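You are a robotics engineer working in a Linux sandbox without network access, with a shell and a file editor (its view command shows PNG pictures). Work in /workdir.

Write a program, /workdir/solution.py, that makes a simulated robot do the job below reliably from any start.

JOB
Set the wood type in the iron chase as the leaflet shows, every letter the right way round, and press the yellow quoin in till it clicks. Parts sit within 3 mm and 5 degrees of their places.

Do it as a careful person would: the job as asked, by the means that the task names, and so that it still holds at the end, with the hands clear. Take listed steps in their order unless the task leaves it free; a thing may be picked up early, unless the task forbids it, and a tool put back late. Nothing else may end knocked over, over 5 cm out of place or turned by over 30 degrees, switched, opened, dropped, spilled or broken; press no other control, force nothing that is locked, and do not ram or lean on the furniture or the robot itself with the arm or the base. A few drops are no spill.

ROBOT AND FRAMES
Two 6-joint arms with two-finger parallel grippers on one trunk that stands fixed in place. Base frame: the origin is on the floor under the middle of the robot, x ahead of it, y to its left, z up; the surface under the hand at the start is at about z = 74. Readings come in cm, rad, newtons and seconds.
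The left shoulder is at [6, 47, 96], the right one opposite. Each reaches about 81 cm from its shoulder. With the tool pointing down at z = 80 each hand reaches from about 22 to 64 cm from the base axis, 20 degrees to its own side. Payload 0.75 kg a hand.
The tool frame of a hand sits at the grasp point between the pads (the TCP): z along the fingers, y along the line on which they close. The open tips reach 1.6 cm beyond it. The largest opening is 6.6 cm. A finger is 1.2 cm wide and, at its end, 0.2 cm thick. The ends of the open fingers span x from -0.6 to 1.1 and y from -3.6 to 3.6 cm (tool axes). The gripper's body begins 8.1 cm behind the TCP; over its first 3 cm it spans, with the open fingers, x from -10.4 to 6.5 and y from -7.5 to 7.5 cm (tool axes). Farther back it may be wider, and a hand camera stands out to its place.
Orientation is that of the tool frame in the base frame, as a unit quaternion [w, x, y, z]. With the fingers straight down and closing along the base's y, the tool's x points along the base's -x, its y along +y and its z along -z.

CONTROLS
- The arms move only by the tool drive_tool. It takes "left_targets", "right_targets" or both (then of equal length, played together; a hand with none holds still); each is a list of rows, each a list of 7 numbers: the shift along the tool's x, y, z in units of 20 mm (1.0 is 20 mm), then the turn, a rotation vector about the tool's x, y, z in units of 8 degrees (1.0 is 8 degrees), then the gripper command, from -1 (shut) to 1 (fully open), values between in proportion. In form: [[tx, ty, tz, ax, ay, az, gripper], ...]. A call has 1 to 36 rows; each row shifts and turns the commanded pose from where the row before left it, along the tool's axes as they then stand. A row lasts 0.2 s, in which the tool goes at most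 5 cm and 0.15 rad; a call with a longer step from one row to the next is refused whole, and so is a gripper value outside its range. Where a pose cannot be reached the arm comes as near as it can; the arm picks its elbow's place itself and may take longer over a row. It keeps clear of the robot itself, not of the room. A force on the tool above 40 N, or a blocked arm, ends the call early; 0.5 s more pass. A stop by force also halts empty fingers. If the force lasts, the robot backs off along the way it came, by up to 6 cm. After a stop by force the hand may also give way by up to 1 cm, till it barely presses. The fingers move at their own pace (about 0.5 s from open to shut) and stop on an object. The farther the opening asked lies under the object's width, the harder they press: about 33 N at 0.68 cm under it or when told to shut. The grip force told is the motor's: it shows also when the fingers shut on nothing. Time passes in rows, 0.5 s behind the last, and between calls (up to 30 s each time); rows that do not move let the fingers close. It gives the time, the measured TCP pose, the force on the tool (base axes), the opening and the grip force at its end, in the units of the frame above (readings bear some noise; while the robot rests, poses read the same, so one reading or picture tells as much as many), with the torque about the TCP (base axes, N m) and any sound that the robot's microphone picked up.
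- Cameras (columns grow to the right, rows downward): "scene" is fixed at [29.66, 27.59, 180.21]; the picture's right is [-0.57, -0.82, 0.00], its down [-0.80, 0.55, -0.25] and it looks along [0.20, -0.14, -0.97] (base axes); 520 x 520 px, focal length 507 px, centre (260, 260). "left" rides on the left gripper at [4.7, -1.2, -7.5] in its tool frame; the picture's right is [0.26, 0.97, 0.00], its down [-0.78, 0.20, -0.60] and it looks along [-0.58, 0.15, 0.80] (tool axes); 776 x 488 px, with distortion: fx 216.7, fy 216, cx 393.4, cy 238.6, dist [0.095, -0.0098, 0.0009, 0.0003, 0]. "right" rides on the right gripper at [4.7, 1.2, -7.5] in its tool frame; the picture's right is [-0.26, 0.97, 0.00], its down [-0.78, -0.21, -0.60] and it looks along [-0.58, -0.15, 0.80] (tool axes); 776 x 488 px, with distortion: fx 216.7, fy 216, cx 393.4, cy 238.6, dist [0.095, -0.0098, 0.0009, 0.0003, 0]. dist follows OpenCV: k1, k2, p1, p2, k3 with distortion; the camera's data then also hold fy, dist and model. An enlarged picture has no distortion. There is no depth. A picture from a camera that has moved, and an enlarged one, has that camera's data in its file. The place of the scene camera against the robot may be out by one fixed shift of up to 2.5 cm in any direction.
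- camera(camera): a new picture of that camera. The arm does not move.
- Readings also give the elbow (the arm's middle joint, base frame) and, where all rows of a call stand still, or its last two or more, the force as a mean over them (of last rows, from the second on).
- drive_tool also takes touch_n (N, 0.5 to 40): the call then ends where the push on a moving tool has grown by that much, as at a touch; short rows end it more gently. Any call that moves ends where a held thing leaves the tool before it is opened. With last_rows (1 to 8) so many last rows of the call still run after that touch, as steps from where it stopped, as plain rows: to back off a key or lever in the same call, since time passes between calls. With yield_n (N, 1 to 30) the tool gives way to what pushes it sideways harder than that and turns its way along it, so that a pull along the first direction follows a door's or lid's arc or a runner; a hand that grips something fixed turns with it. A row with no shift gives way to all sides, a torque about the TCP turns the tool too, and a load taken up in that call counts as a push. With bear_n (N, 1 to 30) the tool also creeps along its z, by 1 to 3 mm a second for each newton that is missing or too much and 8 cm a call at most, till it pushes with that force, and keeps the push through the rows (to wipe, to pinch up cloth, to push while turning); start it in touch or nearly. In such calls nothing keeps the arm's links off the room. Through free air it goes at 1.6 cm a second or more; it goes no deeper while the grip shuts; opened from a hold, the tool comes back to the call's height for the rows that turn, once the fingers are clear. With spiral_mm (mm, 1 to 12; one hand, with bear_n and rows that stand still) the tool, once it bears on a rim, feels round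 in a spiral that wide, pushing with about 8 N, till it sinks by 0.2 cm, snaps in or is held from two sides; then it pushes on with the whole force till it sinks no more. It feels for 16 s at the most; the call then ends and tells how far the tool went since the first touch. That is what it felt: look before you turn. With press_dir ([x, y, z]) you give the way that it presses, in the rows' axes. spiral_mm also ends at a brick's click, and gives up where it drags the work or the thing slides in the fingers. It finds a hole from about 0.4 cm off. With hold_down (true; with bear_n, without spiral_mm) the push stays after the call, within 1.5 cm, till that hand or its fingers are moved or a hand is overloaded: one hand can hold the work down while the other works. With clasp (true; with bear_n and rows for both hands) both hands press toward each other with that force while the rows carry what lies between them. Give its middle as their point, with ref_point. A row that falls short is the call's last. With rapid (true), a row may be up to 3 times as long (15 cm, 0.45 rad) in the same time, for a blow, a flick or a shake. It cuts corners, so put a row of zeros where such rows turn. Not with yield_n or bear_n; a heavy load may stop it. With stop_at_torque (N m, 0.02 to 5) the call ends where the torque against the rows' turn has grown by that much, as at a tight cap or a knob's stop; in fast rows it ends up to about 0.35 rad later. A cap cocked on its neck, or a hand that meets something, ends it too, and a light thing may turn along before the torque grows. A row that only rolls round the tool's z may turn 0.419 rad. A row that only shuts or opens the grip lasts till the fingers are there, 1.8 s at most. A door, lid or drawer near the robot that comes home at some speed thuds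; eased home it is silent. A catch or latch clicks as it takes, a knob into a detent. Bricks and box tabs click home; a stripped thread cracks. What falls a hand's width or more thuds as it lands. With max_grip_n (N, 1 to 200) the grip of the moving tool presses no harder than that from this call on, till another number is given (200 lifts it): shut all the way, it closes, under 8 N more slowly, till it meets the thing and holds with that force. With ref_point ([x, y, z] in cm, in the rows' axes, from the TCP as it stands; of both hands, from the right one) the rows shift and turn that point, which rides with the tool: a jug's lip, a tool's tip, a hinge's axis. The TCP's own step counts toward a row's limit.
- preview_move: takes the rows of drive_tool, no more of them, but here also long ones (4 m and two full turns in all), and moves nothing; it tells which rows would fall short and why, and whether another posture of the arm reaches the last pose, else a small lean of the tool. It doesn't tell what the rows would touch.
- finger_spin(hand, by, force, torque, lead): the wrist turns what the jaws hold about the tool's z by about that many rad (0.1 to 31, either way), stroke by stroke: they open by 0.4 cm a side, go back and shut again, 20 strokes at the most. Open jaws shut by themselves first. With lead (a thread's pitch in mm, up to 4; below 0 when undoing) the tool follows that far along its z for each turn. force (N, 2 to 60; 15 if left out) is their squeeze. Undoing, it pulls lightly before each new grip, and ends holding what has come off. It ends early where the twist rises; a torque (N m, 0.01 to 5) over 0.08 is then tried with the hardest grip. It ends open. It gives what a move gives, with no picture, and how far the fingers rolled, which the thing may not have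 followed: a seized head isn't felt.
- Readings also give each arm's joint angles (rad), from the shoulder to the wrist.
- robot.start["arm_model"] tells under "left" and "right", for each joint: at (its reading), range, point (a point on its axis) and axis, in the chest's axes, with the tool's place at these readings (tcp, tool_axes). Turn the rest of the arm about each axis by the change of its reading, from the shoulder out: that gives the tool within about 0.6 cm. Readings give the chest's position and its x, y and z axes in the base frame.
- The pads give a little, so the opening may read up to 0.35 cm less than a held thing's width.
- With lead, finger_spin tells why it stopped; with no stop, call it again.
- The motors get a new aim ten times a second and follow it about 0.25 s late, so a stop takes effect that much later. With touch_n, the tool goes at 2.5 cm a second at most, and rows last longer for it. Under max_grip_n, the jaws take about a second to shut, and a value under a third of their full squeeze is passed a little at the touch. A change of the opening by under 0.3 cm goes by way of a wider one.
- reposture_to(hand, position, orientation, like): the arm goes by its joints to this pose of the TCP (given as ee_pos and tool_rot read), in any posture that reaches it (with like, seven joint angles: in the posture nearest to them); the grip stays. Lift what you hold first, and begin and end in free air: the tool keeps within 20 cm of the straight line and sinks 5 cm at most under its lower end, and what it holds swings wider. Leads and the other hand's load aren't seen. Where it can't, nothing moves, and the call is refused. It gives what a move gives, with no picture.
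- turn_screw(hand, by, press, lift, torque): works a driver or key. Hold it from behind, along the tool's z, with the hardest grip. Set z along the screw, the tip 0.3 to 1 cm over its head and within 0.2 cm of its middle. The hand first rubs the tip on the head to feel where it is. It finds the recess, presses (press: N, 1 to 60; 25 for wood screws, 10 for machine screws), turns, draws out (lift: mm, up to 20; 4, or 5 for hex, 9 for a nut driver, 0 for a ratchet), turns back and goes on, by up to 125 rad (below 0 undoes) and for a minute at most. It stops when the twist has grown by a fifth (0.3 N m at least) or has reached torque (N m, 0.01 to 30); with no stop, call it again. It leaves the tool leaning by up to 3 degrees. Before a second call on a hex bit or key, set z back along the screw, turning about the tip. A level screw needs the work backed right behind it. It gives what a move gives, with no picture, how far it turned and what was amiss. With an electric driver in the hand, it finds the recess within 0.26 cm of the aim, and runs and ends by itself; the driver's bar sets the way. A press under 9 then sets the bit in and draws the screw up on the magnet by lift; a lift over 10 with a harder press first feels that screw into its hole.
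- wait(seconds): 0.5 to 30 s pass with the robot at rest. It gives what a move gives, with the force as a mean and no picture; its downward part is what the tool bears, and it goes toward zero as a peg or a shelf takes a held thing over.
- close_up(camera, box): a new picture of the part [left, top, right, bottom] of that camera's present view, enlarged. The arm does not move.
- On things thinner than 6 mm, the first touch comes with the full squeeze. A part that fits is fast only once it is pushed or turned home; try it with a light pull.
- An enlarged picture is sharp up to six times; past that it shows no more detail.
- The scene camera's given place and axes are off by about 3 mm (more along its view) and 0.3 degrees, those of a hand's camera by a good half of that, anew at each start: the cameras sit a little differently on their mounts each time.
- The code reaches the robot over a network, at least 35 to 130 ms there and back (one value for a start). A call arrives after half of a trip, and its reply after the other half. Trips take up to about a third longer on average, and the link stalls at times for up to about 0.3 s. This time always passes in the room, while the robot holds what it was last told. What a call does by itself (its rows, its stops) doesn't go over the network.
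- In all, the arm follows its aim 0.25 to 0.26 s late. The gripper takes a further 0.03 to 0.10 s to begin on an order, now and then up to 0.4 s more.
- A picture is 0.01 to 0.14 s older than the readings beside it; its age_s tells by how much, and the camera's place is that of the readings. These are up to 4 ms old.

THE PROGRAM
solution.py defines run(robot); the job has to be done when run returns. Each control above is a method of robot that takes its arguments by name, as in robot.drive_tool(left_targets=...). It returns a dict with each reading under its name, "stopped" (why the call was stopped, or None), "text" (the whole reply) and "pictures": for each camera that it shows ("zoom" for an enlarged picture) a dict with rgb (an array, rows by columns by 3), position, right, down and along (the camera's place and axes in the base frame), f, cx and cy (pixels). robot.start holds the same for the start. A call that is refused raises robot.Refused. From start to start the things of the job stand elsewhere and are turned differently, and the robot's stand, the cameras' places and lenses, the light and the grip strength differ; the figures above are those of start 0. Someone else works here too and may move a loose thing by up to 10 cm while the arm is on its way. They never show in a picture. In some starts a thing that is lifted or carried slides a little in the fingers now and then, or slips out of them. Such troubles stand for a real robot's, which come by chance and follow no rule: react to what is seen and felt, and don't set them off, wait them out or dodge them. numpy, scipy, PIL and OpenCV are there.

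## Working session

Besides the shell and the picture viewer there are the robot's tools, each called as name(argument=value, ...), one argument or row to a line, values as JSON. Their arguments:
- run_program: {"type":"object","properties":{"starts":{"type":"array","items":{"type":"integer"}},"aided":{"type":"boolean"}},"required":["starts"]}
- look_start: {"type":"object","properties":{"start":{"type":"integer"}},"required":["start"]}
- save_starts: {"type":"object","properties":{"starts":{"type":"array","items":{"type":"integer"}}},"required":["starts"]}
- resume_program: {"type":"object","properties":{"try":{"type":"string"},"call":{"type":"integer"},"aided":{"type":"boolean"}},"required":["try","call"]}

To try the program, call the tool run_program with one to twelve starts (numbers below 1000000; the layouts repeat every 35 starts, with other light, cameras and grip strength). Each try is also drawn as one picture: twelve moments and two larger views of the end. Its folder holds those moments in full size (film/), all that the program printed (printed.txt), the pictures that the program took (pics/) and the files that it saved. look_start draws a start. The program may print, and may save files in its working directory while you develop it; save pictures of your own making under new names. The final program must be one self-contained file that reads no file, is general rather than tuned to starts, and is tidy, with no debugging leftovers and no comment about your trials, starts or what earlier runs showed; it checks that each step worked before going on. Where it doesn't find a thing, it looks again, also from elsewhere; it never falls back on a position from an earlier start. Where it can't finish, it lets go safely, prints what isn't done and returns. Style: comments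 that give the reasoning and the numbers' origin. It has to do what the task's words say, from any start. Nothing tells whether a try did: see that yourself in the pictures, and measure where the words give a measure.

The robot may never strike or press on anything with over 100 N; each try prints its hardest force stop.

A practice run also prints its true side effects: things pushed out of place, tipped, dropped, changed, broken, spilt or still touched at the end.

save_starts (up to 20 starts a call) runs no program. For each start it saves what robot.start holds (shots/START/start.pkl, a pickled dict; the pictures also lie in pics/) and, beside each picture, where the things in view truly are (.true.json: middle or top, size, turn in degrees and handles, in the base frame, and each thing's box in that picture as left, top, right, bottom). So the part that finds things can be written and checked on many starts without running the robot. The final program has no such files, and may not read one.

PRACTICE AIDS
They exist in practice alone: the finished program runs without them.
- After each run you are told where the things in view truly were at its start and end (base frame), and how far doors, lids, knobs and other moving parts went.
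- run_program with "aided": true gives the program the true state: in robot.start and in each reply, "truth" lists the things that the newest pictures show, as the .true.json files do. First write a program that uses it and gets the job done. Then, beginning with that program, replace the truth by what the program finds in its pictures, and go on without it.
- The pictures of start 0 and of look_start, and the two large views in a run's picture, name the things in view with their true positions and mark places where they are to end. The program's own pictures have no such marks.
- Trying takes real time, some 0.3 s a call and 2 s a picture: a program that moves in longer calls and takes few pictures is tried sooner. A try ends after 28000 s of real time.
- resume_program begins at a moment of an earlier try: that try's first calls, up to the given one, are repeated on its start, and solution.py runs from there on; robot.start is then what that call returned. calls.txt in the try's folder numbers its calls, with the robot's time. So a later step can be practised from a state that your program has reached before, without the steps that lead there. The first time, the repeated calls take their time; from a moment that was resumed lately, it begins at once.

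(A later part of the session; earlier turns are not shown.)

```bash
cd /workdir && cat src/f_arm.py
```

```text
# ======================================================================================
# Driving an arm. Two things stand between an order and the fingertips. The joints stick
# within a band about their aim, which the readings show. And the fingertips aren't where
# they are read, which the hand's camera shows.
# ======================================================================================

STIFFNESS = np.array([80.0, 80.0, 80.0, 10.0, 10.0, 10.0])      # N m per rad
STICKING = np.array([4.5, 15.0, 7.0, 3.0, 3.0, 5.0]) * 1e-3     # half that band, in rad
SCATTER = np.array([1.2, 1.5, 5.0, 3.0, 4.0, 3.0]) * 1e-3       # of where a joint comes to rest
FULL_GAP = 6.6
HAND_BOX = [120, 20, 660, 360]      # the part of a hand camera's view with the fingers and what lies ahead
# Expected errors of: the joints' zeros, their sag for each N m, the robot's place in the
# world (the scene camera may be 2.5 cm out), and the camera's place on the hand.
EXPECTED = np.r_[0.015, 0.015, 0.02, 0.06, 0.04, 0.03, 1e-5, 1e-3, 2e-3, 3e-3, 3e-3, 1e-5,
                 1.5, 1.5, 0.5, 0.006, 0.006, 0.008, 0.2, 0.2, 0.2, 0.003, 0.003, 0.003]
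NO_FORCE = np.zeros(3)
GATE, BERTH = (34, 26, 98, -0.7), (4, 24, 100, -1.65)   # an arm parks by way of the first at the second


class Setback(Exception):
    """A step didn't work, and the bench has to be looked over before the next."""


def read_pose(reply, hand):
    return pose(reply[hand + "_ee_pos"], Rotation.from_quat(np.roll(reply[hand + "_tool_rot"], -1)).as_matrix())


def between(T0, T1, stride):
    """Poses on the straight way from T0 to T1, stride cm or a matching turn apart."""
    step = offset(T1, T0)
    n = int(max(length(step[:3]), 20 * length(step[3:])) / stride) + 1
    return [moved(T0, step * k / n) for k in range(1, n + 1)]


class Arm:
    def __init__(self, robot, name):
        self.robot, self.name, self.side = robot, name, 1 if name == "left" else -1
        self.shoulder = SHOULDER * (1, self.side, 1)
        self.ordered = read_pose(robot.start, name)
        self.mount = inv(self.ordered) @ View.of(robot.start["pictures"][name]).T
        self.base, self.errors, self.doubt = pose(), np.zeros(24), np.diag(EXPECTED ** 2)
        self.lag = np.c_[np.array([0, 0.01, 0, 0, 0, 0]), STICKING]     # each joint's sag and width
        self.lag_doubt = np.array([np.diag([0.015, 0.15 * width]) ** 2 for width in STICKING])
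        self.opening, self.force, self.parked = FULL_GAP, NO_FORCE, False
        self.load, self.seat = None, None       # the part that is held, and its pose in the tool's frame
        self.read(robot.start)

    def read(self, reply):
        self.q = joints_for(self.shoulder, read_pose(reply, self.name))
        self.gap, self.reply = reply[self.name + "_finger_gap"], reply

    # ---- where the hand truly is -----------------------------------------------------

    def slip(self, q):
        """By how much the joints' true angles exceed their readings q."""
        tool, axes, points = chain(self.shoulder, q)
        return self.errors[:6] + self.errors[6:12] * weight_torques(axes, points, tool)

    @property
    def stand(self):
        return moved(self.base, self.errors[12:18])

    def tool_at(self, q):
        return self.stand @ chain(self.shoulder, q + self.slip(q))[0]

    @property
    def tool(self):
        return self.tool_at(self.q)

    @property
    def lens(self):
        """The camera's pose in the tool's frame."""
        return moved(self.mount, self.errors[18:])

    def joints(self, T):
        """The readings at which the tool truly has the pose T."""
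        q = joints_for(self.shoulder, inv(self.stand) @ T)
        return q - self.slip(q)

    def strain(self, T):
        """For each of these poses: 0 if it is easy to reach, up to 1 with the arm stretched, else infinite."""
        q = joints_for(self.shoulder, inv(self.stand) @ T)
        read = q - self.errors[:6]
        within = ((np.minimum(q, read) > LOWEST) & (np.maximum(q, read) < HIGHEST)).all(-1)
        return np.where(within, np.clip(1 - (q[..., 2] - LOWEST[2]) / 0.35, 0, 1) ** 2, np.inf)

    def photograph(self):
        """A view from the hand's camera, posed as well as the calibration so far allows."""
        view = View.of(self.robot.close_up(camera=self.name, box=HAND_BOX)["pictures"]["zoom"])
        self.q = joints_for(self.shoulder, view.T @ inv(self.mount))
        view.T = self.tool @ self.lens
        return view

    def camera_slopes(self):
        """How the camera's pose changes with each of the errors."""
        tool, axes, points = chain(self.shoulder, self.q + self.slip(self.q))
        torques, stand = weight_torques(axes, points, tool), self.stand
        eye, axes, points = (stand @ tool @ self.lens)[:3, 3], axes @ stand[:3, :3].T, apply(stand, points)
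        by_joints = np.c_[np.cross(axes, eye - points), axes].T
        by_stand = np.block([[np.eye(3), np.cross(np.eye(3), eye - stand[:3, 3]).T], [np.zeros((3, 3)), np.eye(3)]])
        return np.hstack([by_joints, by_joints * torques, by_stand, np.kron(np.eye(2), (stand @ tool)[:3, :3])])

    def learn(self, slopes, surprise, covariance):
        """One step of a Kalman filter on the errors."""
        gain = self.doubt @ slopes.T @ np.linalg.inv(slopes @ self.doubt @ slopes.T + covariance)
        self.errors = self.errors + gain @ surprise
        self.doubt = self.doubt - gain @ slopes @ self.doubt
        self.doubt = (self.doubt + self.doubt.T) / 2

    # ---- moving ----------------------------------------------------------------------

    def drive(self, rows, **options):
        grip = float(2 * self.opening / FULL_GAP - 1)
        rows = [[*map(float, row / np.repeat((2, 8 * DEG), 3)), grip] for row in rows]
        self.read(self.robot.drive_tool(**{self.name + "_targets": rows}, **options))
        if self.reply["stopped"]:
            self.ordered, self.force = read_pose(self.reply, self.name), NO_FORCE
            raise Setback(self.reply["stopped"])

    def grip(self, opening):
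        self.opening = min(opening, FULL_GAP)
        self.drive([np.zeros(6)])

    def send(self, aims, **options):
        """Plays joint aims as rows, with steps between where the rows would be too long."""
        rows, poses = [], [self.ordered]
        last = joints_for(self.shoulder, self.ordered)
        for aim in aims:
            for n in itertools.count(1):
                more = [chain(self.shoulder, last + (aim - last) * k / n)[0] for k in range(1, n + 1)]
                steps = [inv(a) @ b for a, b in zip(poses[-1:] + more, more)]
                steps = np.array([np.r_[T[:3, 3], rotvec(T[:3, :3])] for T in steps])
                if length(steps[:, :3]).max() < 4.5 and length(steps[:, 3:]).max() < 0.145:
                    break
            rows, poses, last = rows + list(steps), poses + more, aim
        for first in range(0, len(rows), 36):
            self.drive(rows[first:first + 36], **options)
            self.ordered = poses[min(first + 36, len(rows))]

    def follow(self, path, force=NO_FORCE, free=True, **options):
        """Leads the joints through the readings in path. Each joint that is to move is aimed past its
        goal by the width it sticks, and all against their sag. The push at the fingertips changes to
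        force (N) on the way. After a move that nothing hindered (free), what is left teaches sag and width."""
        start, aims, ways = self.q, [], np.zeros(6)
        turning = start
        tool, axes, points = chain(self.shoulder, path[-1])
        give = np.cross(axes, (apply(tool, TIP) - points) / 100) @ self.stand[:3, :3].T / STIFFNESS[:, None]
        for k, q in enumerate(path):
            going = np.abs(q - turning) > 0.6 * SCATTER
            ways, turning = np.where(going, np.sign(q - turning), ways), np.where(going, q, turning)
            push = self.force + (force - self.force) * (k + 1) / len(path)
            aims.append(q + ways * self.lag[:, 1] - self.lag[:, 0] + give @ push)
            aims[-1][2] = max(aims[-1][2], STRAIGHT_ELBOW)
        self.lag_doubt += np.diag([0.02, 0.004]) ** 2 * min(length(q - start), 1.0)
        self.force, self.parked = np.array(force, float), False
        self.send(aims + aims[-1:], **options)
        for j in np.nonzero(ways)[0] if free and not self.force.any() else ():
            slope, doubt = np.array([1, -ways[j]]), self.lag_doubt[j]
            gain = doubt @ slope / (slope @ doubt @ slope + SCATTER[j] ** 2)
            self.lag[j] += gain * np.clip(self.q[j] - q[j], -0.03, 0.03)
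            self.lag[j, 1] = np.clip(self.lag[j, 1], 0.3 * STICKING[j], 1.6 * STICKING[j])
            self.lag_doubt[j] = doubt - np.outer(gain, slope @ doubt) + np.diag([0.4, 0.1]) * SCATTER[j] ** 2

    def path_through(self, poses):
        """Readings for a run of near poses, with the tool's roll kept from wrapping round."""
        path = np.unwrap([self.q] + [self.joints(T) for T in poses], axis=0)[1:]
        path[:, 5] = np.clip(path[:, 5], -3.0, 3.0)
        return path

    def slide(self, T, stride=0.6, **options):
        """Goes straight to the tool pose T."""
        self.follow(self.path_through(between(self.tool, T, stride)), **options)

    def is_over(self, T):
        """Whether the tool is turned about like these poses, and about above them."""
        tool = self.tool
        return ((length(T[..., :2, 3] - tool[:2, 3]) < 1.5)
                & ((T[..., :3, :3] * tool[:3, :3]).sum((-1, -2)) > 1 + 2 * np.cos(15 * DEG)))

    def points(self):
        """The outline of the hand and its load, in the tool's frame."""
        hand = hand_points(max(self.gap, self.opening))
        return hand if self.load is None else np.vstack([hand, apply(self.seat, self.load.kind.corners)])

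    def raised(self, T, floor):
        """T, lifted till all of the hand and its load is above floor."""
        return shifted(T, EZ * max(floor - apply(T, self.points())[:, 2].min(), 0))

    def travel(self, T, floor, leaflet):
        """Rises above floor and crosses over to T. The wrist goes straight, which keeps it within reach,
        and the tool's roll goes the way that its range allows. The lowest point sinks no lower than
        at either end, and all gives way to the leaflet."""
        start, outline = self.raised(self.tool, floor), self.points()
        path = list(self.path_through(between(self.tool, start, 1.2)))
        rolls = path[-1][5], self.joints(T)[5]
        heights = [apply(X, outline)[:, 2].min() for X in (start, T)]
        wrists = [apply(X, -HAND_LENGTH * EZ) for X in (start, T)]
        tilt = turn_between(start[:3, 2], T[:3, 2])
        n = int(max(length(wrists[1] - wrists[0]) / 2.5, length(tilt) / 0.08, abs(rolls[1] - rolls[0]) / 0.13)) + 3
        for share in (1 - np.cos(np.pi * np.arange(1, n + 1) / n)) / 2:
            X = pose(wrists[0] + (wrists[1] - wrists[0]) * share, rot(tilt * share) @ start[:3, :3])
            X = X @ pose(HAND_LENGTH * EZ)
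            roll = rolls[0] + (rolls[1] - rolls[0]) * share
            X = X @ pose(R=rot(EZ * (roll - self.joints(X)[5])))
            X = shifted(X, EZ * (heights[0] + (heights[1] - heights[0]) * share - apply(X, outline)[:, 2].min()))
            back = max(leaflet.depth(apply(X, outline)).max() + 8 * share * (1 - share), 0)
            q = self.joints(shifted(X, -back * leaflet.T[:3, 0]))
            path.append(np.r_[q[:5], roll])
        self.follow(path)

    def fixed_pose(self, x, y, z, heading):
        """Readings for the fingers pointing down at a point of the base frame, mirrored for the right arm."""
        return joints_for(self.shoulder, pose((x, y * self.side, z), rot(EZ * heading * self.side) @ DOWN))

    def anchor(self):
        """Rows are relative, so the order has to be known: after a stop this sets it anew."""
        T = chain(self.shoulder, self.q - self.lag[:, 0])[0]
        self.read(self.robot.reposture_to(
            hand=self.name, position=T[:3, 3].tolist(), like=list(self.reply[self.name + "_joint angles"]),
            orientation=np.roll(Rotation.from_matrix(T[:3, :3]).as_quat(), 1).tolist()))
        self.ordered = T

    def park(self, *room):
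        """Folds the arm beside the trunk, out of the scene camera's and the other arm's way."""
        if not self.parked:
            gate = self.fixed_pose(*GATE)
            if room:
                self.travel(self.tool_at(gate), *room)
            self.follow([gate, self.fixed_pose(*BERTH)])
            self.parked = True

    def unpark(self):
        if self.parked:
            self.follow([self.fixed_pose(*GATE)])
```

```bash
cd /workdir && cat src/h_planner.py
```

```text
# ======================================================================================
# Choosing grasps. The far corners of the table and of the chase are reached only with the
# hand leaning toward its shoulder, and a hand can lean only about the line on which it
# closes. Where no one grasp serves both ends, the part is put down in between.
# Costs are in rough units of risk; what can't be done costs infinitely much.
# ======================================================================================

REGRASP = 3.0
SPARE = 0.5         # between a part and each open finger
PAD_GIVE = 0.15     # a held part is about this much wider than the gap reads
LET_GO = 0.12       # a part is released this far above the ground, the scatter of the arm's height


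class Relief:
    """The height of everything on the table. The hand comes and goes vertically, so it is clear
    all the way if it is above this at its lowest."""
    CELL, CORNER = 0.1, np.array([-45.0, -80.0])
    MARGINS = ((1, 0.0), (4, 0.08), (7, 0.2))       # cells sideways and cm upward
    COSTS = np.array([np.inf, 3.0, 0.8, 0.0])       # by the number of margins kept

    def __init__(self, parts, leaflet):
        heights = np.full((900, 1600), TABLE_Z, np.float32)
        pieces = [(rect(*BOARD), 0), (CHASE_OUTLINE, WALL_Z), (rect(-INNER_X, INNER_X, -INNER_Y, INNER_Y), BED_Z)]
        boxes = [apply(part.T, middle + SIGNS * half) for part in parts for middle, half in part.kind.boxes]
        pieces += sorted(((box[:, :2], box[:, 2].max()) for box in boxes), key=lambda piece: piece[1])
        for outline, top in pieces:
            fill(heights, [cv2.convexHull(np.float32((outline - self.CORNER) / self.CELL)[:, ::-1].copy())], float(top))
        self.maps = [cv2.dilate(heights, cv2.getStructuringElement(cv2.MORPH_ELLIPSE, (2 * n + 1,) * 2)) + up
                     for n, up in self.MARGINS]
        self.leaflet = leaflet

    def cells(self, points):
        rows, columns = (((points[..., k] - self.CORNER[k]) / self.CELL + 0.5).astype(np.int32) for k in (0, 1))
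        return np.clip(rows, 0, 899) * 1600 + np.clip(columns, 0, 1599)

    def heights(self, points, margin):
        return self.maps[margin].take(self.cells(points))

    def cost(self, points):
        """For each of a stack of outlines."""
        depth = np.full(len(points), -np.inf)
        near = self.leaflet.depth(points[:, 0]) > -20
        depth[near] = self.leaflet.depth(points[near]).max(-1)
        cells = self.cells(points)
        return self.COSTS[sum((points[..., 2] > heights.take(cells)).all(-1) & (depth < -0.3 - 0.5 * k)
                              for k, heights in enumerate(self.maps))]


class Holds:
    """Ways to hold a part: the tool's poses in its frame, the widths held, and their costs."""

    def __init__(self, holds):
        self.T, self.widths, self.costs = (np.array(column) for column in zip(*holds))


def hold(closing, lean, point, straight=-EZ):
    """The tool's pose with the fingertips about a point, leaning by so many degrees from straight."""
    z = rot(closing * lean * DEG) @ straight
    return pose(point, np.c_[np.cross(closing, z), closing, z]) @ pose(-TIP)


def list_holds(kind):
    """Holds in the middle of a part, those that are off its middle, and awkward ones as a last resort."""
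    central, aside, awkward = [], [], []
    middle, half = kind.boxes[-1 if kind.name == "quoin" else 0]
    # The lowest that a fingertip may come, above the part's bottom. On a block it has to pass over the
    # chase's wall or a strip. The quoin fills its gap, so it can only be held by the knob.
    lowest = {"strip": 0.35, "quoin": QUOIN[2] + 0.3}.get(kind.name, WALL_Z - BED_Z) - kind.half[2]
    leans = [(lean, (lowest + TIP_HALF * abs(np.sin(lean * DEG))) * EZ)
             for lean in (-50, -44, -37, -30, -20, -10, 0, 10, 20, 30, 37, 44, 50)]
    for axis, sign in itertools.product(np.nonzero(half < 2.5)[0], (1, -1)):
        closing, across, width = sign * np.eye(3)[axis], np.eye(3)[1 - axis % 2], 2 * half[axis]
        room = half @ across - 0.75
        for lean, point in leans if axis < 2 else ():
            central.append((hold(closing, lean, point), width, 0))
            for shift in (-5, -2.5, 0, 2.5, 5) if room > 5 and abs(lean) < 40 else (-room, 0, room) if room < 5 else ():
                if shift:
                    aside.append((hold(closing, lean, point + shift * across), width, 0.9 * abs(shift) / max(room, 0.5)))
                # Beside an obstacle: one finger nearly touching the part, and less deep.
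                awkward += [(hold(closing, lean, point + shift * across + side * closing + up * EZ), width - 0.2, 1 + 5 * up)
                            for side in (-0.25, 0.25) for up in (0, 0.35)]
        if not kind.long or axis == 2:
            # Held at half its height, a block can be turned over from one face to the next.
            central += [(hold(closing, lean, middle, EX if axis == 2 else -EZ), width, 1 + 2 * (axis == 2))
                        for lean in range(-180, 180, 15)]
    for angle in range(0, 360, 10) if not kind.long else ():
        # Far out, the hand has to lean straight toward its shoulder and takes a block as it comes:
        # the block either squares up or stays pinched by its corners.
        closing = rot(EZ * angle * DEG) @ EX
        awkward += [(hold(closing, lean, point - 0.5 * EZ), 2 * np.abs(closing) @ half, 2) for lean, point in leans]
    return Holds(central), Holds(central + aside), Holds(awkward)


HOLDS = {kind: list_holds(kind) for kind in KINDS.values()}


def posture(arm, tools):
    """The cost of reaching each of a stack of tool poses, and of rising from it."""
    costs, use = np.full(tools.shape[:-2], np.inf), tools[..., 2, 2] < -0.55
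    tools = tools[use]
    # Staying where it is counts in a pose's favour, so that a closer look doesn't overturn a plan for nothing.
    costs[use] = (arm.strain(tools) + arm.strain(shifted(tools, 3.5 * EZ)) + 3.0 * (1 + tools[:, 2, 2])
                  - 0.8 * arm.is_over(tools))
    return costs


def crowding(tools, gaps, relief, costs):
    """Adds to costs that of the hand's nearness to things, with the fingers that far apart."""
    costs, use = costs.copy(), np.isfinite(costs)
    tools, points = np.float32(tools[use]), np.float32(hand_points(np.broadcast_to(gaps, use.shape)[use]))
    costs[use] += relief.cost(apply(tools, points))
    return costs


def handling(arm, tools, widths, relief, costs=0):
    """Adds to costs that of closing on, or letting go of, a part at these tool poses."""
    costs = crowding(tools, widths + 2 * SPARE, relief, costs + posture(arm, tools))
    return np.where(np.isfinite(crowding(tools, widths + 0.3, relief, costs)), costs, np.inf)


def resting_places(kind, relief, faces, in_chase):
    """Poses in which a part could be put down in the open, with any of these faces up."""
    spots = [(x, y, 0) for x in np.arange(-17.5, 9, 1.5) for y in np.arange(-28.5, 29, 1.5)]
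    spots = np.array([(x, y, ground(x, y)) for x, y, _ in spots if ground(x, y) == 0 or in_chase and ground(x, y) == BED_Z])
    spots = spots[np.argsort(length(spots - (-12, 0, 0)), kind="stable")]
    outline = np.array([(x, y, 0) for x in (-1, 0, 1) for y in np.linspace(-1, 1, 15 if kind.long else 3)])
    outline = outline * (kind.half + 0.3 if kind.long else max(kind.half))
    poses = []
    for spin in rot(np.outer(np.arange(0, 360 / (2 if kind.name == "strip" else 1), 30) * DEG, EZ)):
        heights = relief.heights(spots[:, None] + outline @ spin.T, 2)
        free = spots[np.abs(heights - spots[:, 2:] - Relief.MARGINS[2][1]).max(1) < 0.05]
        for _ in range(24 if len(faces) == 1 else 10):
            if len(free):
                for R in spin @ faces:
                    poses.append(pose(free[0] + EZ * (LET_GO - (kind.corners @ R.T)[:, 2].min()), R))
                free = free[length(free - free[0]) > (5 if len(faces) == 1 else 9)]
    return np.array(poses).reshape(-1, 4, 4)


class Berth:
    """The ways to bring a part to its place. side (1 or -1) is the way along y that its row is packed.
    A way lists the part's poses with the force on the way to each; the fingers open at the last."""

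    def __init__(self, place, side, relief):
        self.place, self.side, self.relief = place, side, relief
        kind, self.ways, costs = place.kind, [], []
        home = shifted(place.T, (0, 0.1 * side, 0))
        if kind.name == "quoin":
            options = [(0, 0, 0, 0)]
        elif kind.long:
            # A finger has to fit between the strip and the row before it; the strip is pushed home after.
            options = [(back, tilt, LET_GO, 1.5 * (back - 1.5) + tilt / 5) for back in (1.5, 2.0, 2.5) for tilt in (0, 10)]
        else:
            # Out of reach otherwise, a block is tipped back a little, or left short and pushed home.
            options = [(back, tilt, lift, (2.5 + back) * (back > 0) + tilt / 4 + 6 * (lift - LET_GO))
                       for back in (0, 1.0, 1.7, 2.4) for tilt in (0, 8, 15) for lift in (LET_GO, 0.35, 0.6)]
        for back, tilt, lift, cost in options:
            T = shifted(home, (-back, 0, lift))
            way = self.way_in(turned(T, -tilt * DEG * EY, apply(T, kind.half * (-1, 0, -1))), back == 0)
            for like in kind.likes if way else ():
                self.ways.append([(T @ pose(R=like), force) for T, force in way])
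                costs.append(cost)
        self.costs = np.array(costs)

    def is_free(self, T):
        half = self.place.kind.half
        bottom = [(x, y, -1) for x in np.linspace(-1, 1, 5) for y in np.linspace(-1, 1, 25 if half[1] > 5 else 7)]
        points = apply(T, bottom * half)
        return (points[:, 2] > self.relief.heights(points, 1)).all()

    def way_in(self, T, snug):
        """There are only 2 mm to spare in the chase, less than the arm's scatter, so a part comes down
        well clear and is then pressed against what it is to lie beside."""
        kind, along = self.place.kind, self.side * EY
        ahead, aside = 1.5 * EX * snug, 1.5 * along
        if kind.name == "quoin":
            # Its low end dips in first. Row 3 stands above the wall, so the quoin can be laid against that.
            tipped = shifted(turned(T, -self.side * 5 * DEG * EX, T[:3, 3]), 0.75 * EZ - 0.5 * along)
            above = shifted(T, (WALL_Z - BED_Z + 0.35) * EZ - 0.5 * along)
            return [(shifted(above, -0.6 * EX), NO_FORCE), (shifted(above, 0.15 * EX), 1.5 * ahead),
                    (shifted(tipped, 0.15 * EX + 0.55 * EZ), ahead), (shifted(tipped, 0.15 * EX + 0.55 * EZ + 0.5 * along), ahead + aside),
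                    (shifted(T, 0.15 * EX + 0.4 * EZ), 0.6 * (ahead + aside))]
        if kind.long:
            tipped = shifted(turned(T, -self.side * 6 * DEG * EX, T[:3, 3]), 1.05 * EZ)
            return [(shifted(tipped, -0.6 * along), NO_FORCE), (tipped, aside), (T, 0.7 * aside)]
        shifts = sorted(itertools.product((0.5, 0.75, 1.0), (0.5, 0.75, 1.0, 1.3)), key=sum)
        for dx, dy in shifts:
            entry = shifted(T, -dx * EX * snug - dy * along + 0.1 * EZ)
            if self.is_free(entry):
                return [(entry, NO_FORCE), (T, ahead + aside)]
        # The last block of a row starts above the wall and slides down along its neighbour.
        rise = WALL_Z + 0.4 - apply(T, kind.corners)[:, 2].min()
        for dy in (0.5, 0.75, 1.0, 1.3, 1.7):
            short = shifted(T, -0.45 * EX * snug)
            entry = shifted(short, rise * EZ - dy * along)
            if self.is_free(entry):
                return [(entry, NO_FORCE), (shifted(short, rise * EZ), 1.3 * aside), (short, aside), (T, ahead + 0.5 * aside)]
        return None

    def best_ways(self, arm, holds, widths):
        """For each hold, the cost and the number of its best way."""
        best, which = np.full(len(holds), np.inf), np.zeros(len(holds), int)
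        for k in np.argsort(self.costs):
            use = np.nonzero((best > self.costs[k] + 1) & (best.min() > self.costs[k] - REGRASP))[0]
            if not len(use):
                break
            first, last = (self.ways[k][n][0] @ holds[use] for n in (0, -1))
            costs = handling(arm, last, widths[use], self.relief, self.costs[k])
            costs = (2 * costs + crowding(first, widths[use], self.relief, posture(arm, first) + self.costs[k])) / 3
            which[use[costs < best[use]]] = k
            best[use] = np.minimum(best[use], costs)
        return best, which


class Route:
    """The cheapest chain of grasps that takes a part to a place or, with none, just out of the way."""

    def __init__(self, arms, part, relief, berth=None):
        self.arms, self.part, self.relief, self.berth = arms, part, relief, berth
        self.central, self.holds, self.awkward = HOLDS[part.kind]
        self.rests = self.to_come = None
        self.onward = np.full((len(arms), len(self.holds.T)), np.inf)      # what is left to pay with each hold
        if berth:
            self.onward = np.array([berth.best_ways(arm, self.holds.T, self.holds.widths)[0] for arm in arms])
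        if not berth or self.cheapest(self.holds, self.onward)[0] > self.onward.min() + REGRASP + 0.5:
            self.add_rests()

    def add_rests(self):
        faces = rot(UPRIGHT + (ON_SIDE[:4] if self.part.T[2, 2] < 0.7 else []))
        self.rests = resting_places(self.part.kind, self.relief, faces, self.berth is not None)
        self.to_come = np.zeros(0)
        if not len(self.rests):
            return
        tools, onward = self.rests[:, None] @ self.central.T, self.onward[:, :len(self.central.T)]
        costs = np.array([handling(arm, tools, self.central.widths, self.relief) for arm in self.arms])
        detour = 0.03 * (length(self.rests[:, :3, 3] - self.part.middle) + length(self.rests[:, :3, 3]))
        for _ in range(3):
            if self.berth:
                self.to_come = detour + REGRASP + (costs + onward[:, None] + self.central.costs).min((0, 2))
            else:
                by_chase = (np.abs(self.rests[:, :2, 3]) < (INNER_X + 6, INNER_Y + 9)).all(1)
                self.to_come = detour + 4 * (1 - self.rests[:, 2, 2]) + 4 * by_chase
            np.minimum(onward, (costs + self.to_come[:, None]).min(1), out=onward)

    def cheapest(self, holds, onward):
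        costs = np.array([handling(arm, self.part.T @ holds.T, holds.widths, self.relief) + 0.5 * arm.parked
                          for arm in self.arms]) + holds.costs + onward
        which, k = np.unravel_index(costs.argmin(), costs.shape)
        return costs.min(), self.arms[which], holds.T[k], holds.widths[k]

    def grasp(self):
        """The cost, arm, hold and width of the best grasp on the part as it lies now."""
        best = self.cheapest(self.holds, self.onward)
        if best[0] > 4 * REGRASP:
            best = min(best, self.cheapest(self.awkward, self.onward.min() + 3 * REGRASP), key=lambda grasp: grasp[0])
        return best

    def way_down(self, arm, firm):
        """The best way to put down what an arm holds, as it is seen to hold it, or None.
        Only a firm hold will do for the berth."""
        tool, width, best = inv(arm.seat)[None], np.array([arm.gap + PAD_GIVE]), (np.inf, None)
        if self.berth and firm:
            cost, which = self.berth.best_ways(arm, tool, width)
            best = (cost[0], self.berth.ways[which[0]]) if np.isfinite(cost[0]) else best
        if self.rests is None and best[0] > 2 * REGRASP:
            self.add_rests()
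        if self.rests is not None and len(self.rests):
            costs = handling(arm, self.rests @ tool, width, self.relief) + self.to_come
            if costs.min() < best[0]:
                best = (costs.min(), [(self.rests[costs.argmin()], NO_FORCE)])
        return best[1]
```

```bash
cd /workdir && cat src/i_job.py
```

```text
# ======================================================================================
# The job. Each round looks for the first place of the leaflet that isn't filled as it
# should be and does one thing about it, so whatever goes wrong is made good in turn.
# ======================================================================================

class Stuck(Exception):
    """The job can't be finished."""


class Job:
    def __init__(self, robot):
        self.scene, self.arms = Scene(robot), [Arm(robot, "left"), Arm(robot, "right")]
        self.side, self.order, self.locked = 1, [], False

    # ---- getting about ---------------------------------------------------------------

    def room(self):
        """The height at which a hand passes over everything, and the leaflet."""
        held = [arm.load for arm in self.arms]
        tops = [apply(part.T, part.kind.corners)[:, 2].max() for part in self.scene.parts if part not in held]
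        return max(tops + [BED_Z + BLOCK_HEIGHT]) + 1.3, self.scene.leaflet

    def relief(self, *left_out):
        return Relief([part for part in self.scene.parts if part not in left_out], self.scene.leaflet)

    def hover(self, arm, T):
        """Brings an arm above the tool pose T, with the other one out of the way."""
        for other in self.arms:
            if other is not arm:
                other.park(*self.room())
        arm.unpark()
        arm.travel(arm.raised(T, self.room()[0]), *self.room())

    def rise(self, arm):
        arm.slide(arm.raised(arm.tool, self.room()[0]), stride=0.8)

    def lower(self, arm, T, point):
        """Comes down on the tool pose T, stopping on the way to make up for the joints' sticking.
        Returns how far a point of the tool ends from where it should."""
        def miss(goal):
            return apply(arm.tool, point) - apply(goal, point)

        above = shifted(T, EZ * max(miss(T)[2], 0))
        if length(miss(above)) > 0.25:
            arm.slide(above)
        arm.slide(T, stride=0.5)
        for _ in range(2):
            if length(miss(T)) > 0.2 and miss(T)[2] < 0.6:
                arm.slide(T)
        return miss(T)

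    # ---- getting ready ---------------------------------------------------------------

    def prepare(self):
        for arm in self.arms:
            arm.anchor()
            arm.park()
        base = self.scene.find_chase()
        base = self.scene.find_chase() if base is None else base
        if base is None:
            raise Stuck("the chase wasn't found")
        # Rows are packed away from the nearer shoulder: the hand then leans over the empty part of a row,
        # and the last block, which is the hardest, is the easiest to reach.
        self.side = 1 if base[1, 3] > 0 else -1
        self.order = sorted(PLACES, key=lambda place: (place.step, -self.side * place.T[1, 3]))
        self.scene.survey()
        for arm in self.arms[::-self.side][::-1]:
            arm.base = base
            self.calibrate(arm)
            base = arm.stand

    def calibrate(self, arm):
        """Looks at the chase and the mat from changing postures, each lower than the last as trust grows."""
        relief, good = self.relief(), 0
        for k in range(14):
            toward = unit((apply(arm.stand, arm.shoulder) * (1, 1, 0)))
            spot = (0, 8, 3, 20, -3, 12)[k % 6] * toward + EZ * max(11 - 3 * good, 6)
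            lean, heading = (20, 35, 30, 10, 40, 15)[k % 6] * DEG, (90, -90, 180, 0, -90, 90)[k % 6] * arm.side * DEG
            tools = np.array([pose(spot + nearer * toward, rot(np.cross(EZ, toward) * lean) @ rot(EZ * (heading + turn)) @ DOWN)
                              for nearer in range(0, 30, 2) for turn in (0, 0.6, -0.6)])
            usable = crowding(shifted(tools, -2.5 * EZ), FULL_GAP, relief, posture(arm, tools)) < 1.5
            if usable.any():
                self.hover(arm, tools[usable.argmax()])
                view, hand, recognised = self.scene.look(arm)
                if recognised:
                    self.scene.find_fingers(arm, view, hand)
                    good += 1
            if good == 6:
                return
        if good < 3:
            raise Stuck(f"the {arm.name} hand's camera doesn't recognise the chase")

    # ---- taking and putting ----------------------------------------------------------

    def take(self, route):
        """Picks up the route's part. Returns the arm, and whether it holds the part squarely."""
        part, arm = route.part, None
        for _ in range(4):
            cost, best, hold, width = route.grasp()
            if not np.isfinite(cost):
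                raise Setback(f"no grasp is left on {part.kind.name}")
            T = part.T @ hold
            if best is arm and arm.is_over(T):
                break
            arm = best
            arm.opening = min(width + 2, FULL_GAP)
            self.hover(arm, T)
            self.scene.look(arm, part)
            if part not in self.scene.parts:
                raise Setback(f"{part.kind.name} isn't where it was")
            route.relief = self.relief(part)
        else:
            raise Setback(f"{part.kind.name} doesn't keep its place")
        gaps = np.minimum(width + 2 * np.array([1.0, 0.75, SPARE]), FULL_GAP)
        gap = gaps[np.argmin(crowding(np.array([T] * 3), gaps, route.relief, np.array([0, 0.5, 1.0])))]
        if gap < arm.opening:
            arm.grip(gap)
        miss = self.lower(arm, T, TIP)
        if miss[2] > 0.35 or length(miss) > 0.6:
            raise Setback(f"the fingers didn't get down beside {part.kind.name}")
        arm.grip(0)
        if arm.gap < 0.6:
            raise Setback(f"the fingers closed on nothing at {part.kind.name}")
        arm.load, arm.seat = part, self.seat_of(arm, part)
        part.flat = False
        self.rise(arm)
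        self.scene.look(arm)
        return arm

    @staticmethod
    def seat_of(arm, part):
        """Where the closing fingers have brought a part: between them, and square to them if the gap says so."""
        seat, (middle, half) = inv(arm.tool) @ part.T, part.kind.boxes[-1 if part.kind.name == "quoin" else 0]
        seat = shifted(seat, -apply(seat, middle)[1] * EY)
        axis = np.abs(seat[1, :3]).argmax()
        if arm.gap < 2 * half[axis] + 0.15:
            seat = turned(seat, turn_between(seat[:3, axis] * np.sign(seat[1, axis]), EY), TIP)
        return seat

    def put(self, route, arm, place):
        """Puts the arm's load at its place or, failing that, somewhere from which it can get there."""
        part, way, tries = arm.load, None, 0
        for _ in range(9):
            route.relief = self.relief(part)
            route.berth = place and Berth(place, self.side, route.relief)
            square = np.abs(arm.seat[1, :3]).max() > np.cos(6 * DEG)
            seen, way = way is not None, route.way_down(arm, square and part.seen > DOUBTFUL and tries < 3)
            if way is None:
                raise Setback(f"there is nowhere to put {part.kind.name}")
            T = way[0][0] @ inv(arm.seat)
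            if not seen or not arm.is_over(T):
                self.hover(arm, T)
            elif self.go_in(arm, way):
                return self.let_go(arm)
            else:
                tries += 1
                self.rise(arm)
            self.scene.look(arm)
        raise Setback(f"{part.kind.name} can't be put down")

    def go_in(self, arm, way):
        """Takes the load along a way. Returns False if it has landed on something."""
        middle = arm.seat[:3, 3]
        for k, (T, force) in enumerate(way):
            goal = T @ inv(arm.seat)
            if k == 0:
                self.lower(arm, goal, middle)
            else:
                arm.slide(goal, stride=0.25, force=force, free=False)
            miss = apply(arm.tool, middle) - T[:3, 3]
            if abs(miss[2]) > 0.25:
                arm.slide(goal, stride=0.25, force=force - EZ * (miss[2] > 0), free=False)
                miss = apply(arm.tool, middle) - T[:3, 3]
            if miss[2] > 0.45:
                return False
        return True

    def let_go(self, arm):
        part = arm.load
        if arm.force.any():
            # Relaxed first, or the soft wrist would spring forward as the fingers open.
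            arm.follow([arm.q], force=0.2 * arm.force, free=False)
        part.T = arm.tool @ arm.seat
        part.T = turned(part.T, tilt_of(part.T), part.middle)
        part.T = shifted(part.T, EZ * (ground(*part.middle[:2]) - apply(part.T, part.kind.corners)[:, 2].min()))
        arm.load = None
        arm.grip(arm.gap + PAD_GIVE + 2 * SPARE)
        self.rise(arm)
        self.scene.look(arm, part)

    def carry(self, route, place=None):
        self.put(route, self.take(route), place)

    # ---- pushing ---------------------------------------------------------------------

    def push(self, part, target, way, at, force):
        """Pushes a part along way to its target pose with the closed fingertips, which meet it at
        the distance at from its middle. Returns False if there is no room for them."""
        across, outline = np.cross(EZ, way), hand_points(0)
        corners = apply(target, SIGNS * part.kind.half)
        face, top = (corners @ way).min(), corners[:, 2].max()
        run = face - (apply(part.T, SIGNS * part.kind.half) @ way).min() + 0.45
        turns = np.array([rot(rot(EZ * heading * DEG) @ EY * lean * DEG) @ rot(EZ * roll * DEG) @ DOWN
                          for heading in range(0, 360, 30) for lean in (12, 24, 36, 46) for roll in range(0, 360, 30)])
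        best, with_part, without = (np.inf,), self.relief(), self.relief(part)
        for height in BED_Z + np.array([0.35, 0.8, 1.35]):
            points = apply(pose(R=turns), outline)
            rise = height - points[:, :10, 2].min(1)
            # The foremost point that is lower than the part's top is the one that meets it.
            lead = points[np.arange(len(turns)), np.where(points[..., 2] + rise[:, None] < top, points @ way, -np.inf).argmax(1)]
            ends = pose(np.outer(face - lead @ way, way) + np.outer(target[:3, 3] @ across + at - lead @ across, across)
                        + np.outer(rise, EZ), turns)
            starts, extra = shifted(ends, -run * way), np.where(height > top - 0.5, np.inf, lead[:, 2] + rise)
            for arm in self.arms:
                costs = crowding(starts, 0, with_part, crowding(ends, 0, without, posture(arm, shifted(ends, 0.3 * way)) + extra))
                k = costs.argmin()
                best = min(best, (costs[k] + arm.parked, arm, starts[k], ends[k]), key=lambda option: option[0])
        if not np.isfinite(best[0]):
            return False
        _, arm, start, end = best
        arm.opening = 0
        self.hover(arm, start)
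        if self.lower(arm, start, TIP)[2] < 0.4:
            arm.slide(end, stride=0.3, free=False)
            arm.slide(end, force=force * way, free=False)
            arm.slide(shifted(end, -0.35 * way), free=False)
            part.T = shifted(turned(part.T, offset(target, part.T)[3:], part.middle), way * ((target[:3, 3] - part.middle) @ way))
        arm.opening = 2.0
        self.rise(arm)
        self.scene.look(arm, part)
        return True

    # ---- the leaflet's steps ---------------------------------------------------------

    @staticmethod
    def misplacement(part, place):
        """The step from a place to a part, of those turns of it that look alike."""
        return min((offset(part.T @ pose(R=like), place.T) for like in part.kind.likes), key=lambda step: length(step[3:]))

    def is_docked(self, part, place):
        """Whether a part lies on the bed, the right way round, at its place or short of it."""
        if part.kind is not place.kind:
            return False
        step = self.misplacement(part, place)
        return (-3.2 < step[0] < 0.5 and abs(step[1]) < 0.8 and step[2] < 0.45
                and length(step[3:5]) < 8 * DEG and abs(step[5]) < 15 * DEG)

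    def advance(self):
        """Does the next thing that is to be done. Returns False if there is none."""
        if self.scene.stale:
            self.survey()
        loose = list(self.scene.parts)
        for place in self.order:
            part = next((part for part in loose if self.is_docked(part, place)), None)
            if part is None:
                self.fill(place, loose)
                return True
            loose.remove(part)
            step = self.misplacement(part, place)
            lag = -step[0] + abs(step[5]) * part.kind.half[1]
            if lag > 0.25 + 0.03 * place.step and part.pushes < 3 and part.kind.name != "quoin":
                part.pushes += 1
                target = shifted(moved(part.T, -step), step[1] * EY)
                if self.push(part, target, EX, np.clip(-12 * step[5], -0.5, 0.5) * -part.kind.half[1], 3.0):
                    return True
        if not self.locked:
            self.lock(part)
            return True
        return False

    def fill(self, place, loose):
        inside = [part for part in loose if (np.abs(apply(part.T, part.kind.corners)[:, :2]) < (INNER_X + 0.5, INNER_Y + 0.5)).all(1).any()]
        candidates = [part for part in loose if part.kind is place.kind]
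        if not candidates:
            self.survey(thorough=True)
            return
        part = min(candidates, key=lambda part: (part not in inside, length(part.middle)))
        for other in inside:
            if other is not part:
                return self.fetch(other, None, loose)
        self.fetch(part, place, loose)

    def fetch(self, part, place, loose):
        """Takes a part to a place, or out of the way; first a neighbour, if that is what hinders it."""
        def route_without(*others):
            relief = self.relief(part, *others)
            return Route(self.arms, part, relief, place and Berth(place, self.side, relief))

        part.pushes, route = 0, route_without()
        if np.isfinite(route.grasp()[0]):
            return self.carry(route, place)
        others = sorted((other for other in loose if other is not part), key=lambda other: other.distance(part.middle))
        for n in range(1, 4):
            if np.isfinite(route_without(*others[:n]).grasp()[0]):
                return self.fetch(others[n - 1], None, others)
        raise Stuck(f"no grasp was found for {part.kind.name}")

    def lock(self, quoin):
        self.locked = True

    def survey(self, thorough=False):
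        for arm in self.arms:
            arm.park(*self.room())
        self.scene.survey()

    def recover(self):
        """After a setback: lifts the hand clear, and takes stock."""
        for arm in self.arms:
            if not arm.parked:
                if arm.load is not None and arm.gap > 0.6:
                    self.put_down_anywhere(arm)
                arm.load = None
                self.rise(arm)
                arm.anchor()
        self.scene.stale = True

    def put_down_anywhere(self, arm):
        self.let_go(arm)


def run(robot):
    job = Job(robot)
    try:
        job.prepare()
        for _ in range(150):
            try:
                if not job.advance():
                    break
            except Setback:
                job.recover()
    except Stuck as reason:
        print("Not done:", reason)
    job.survey()
```

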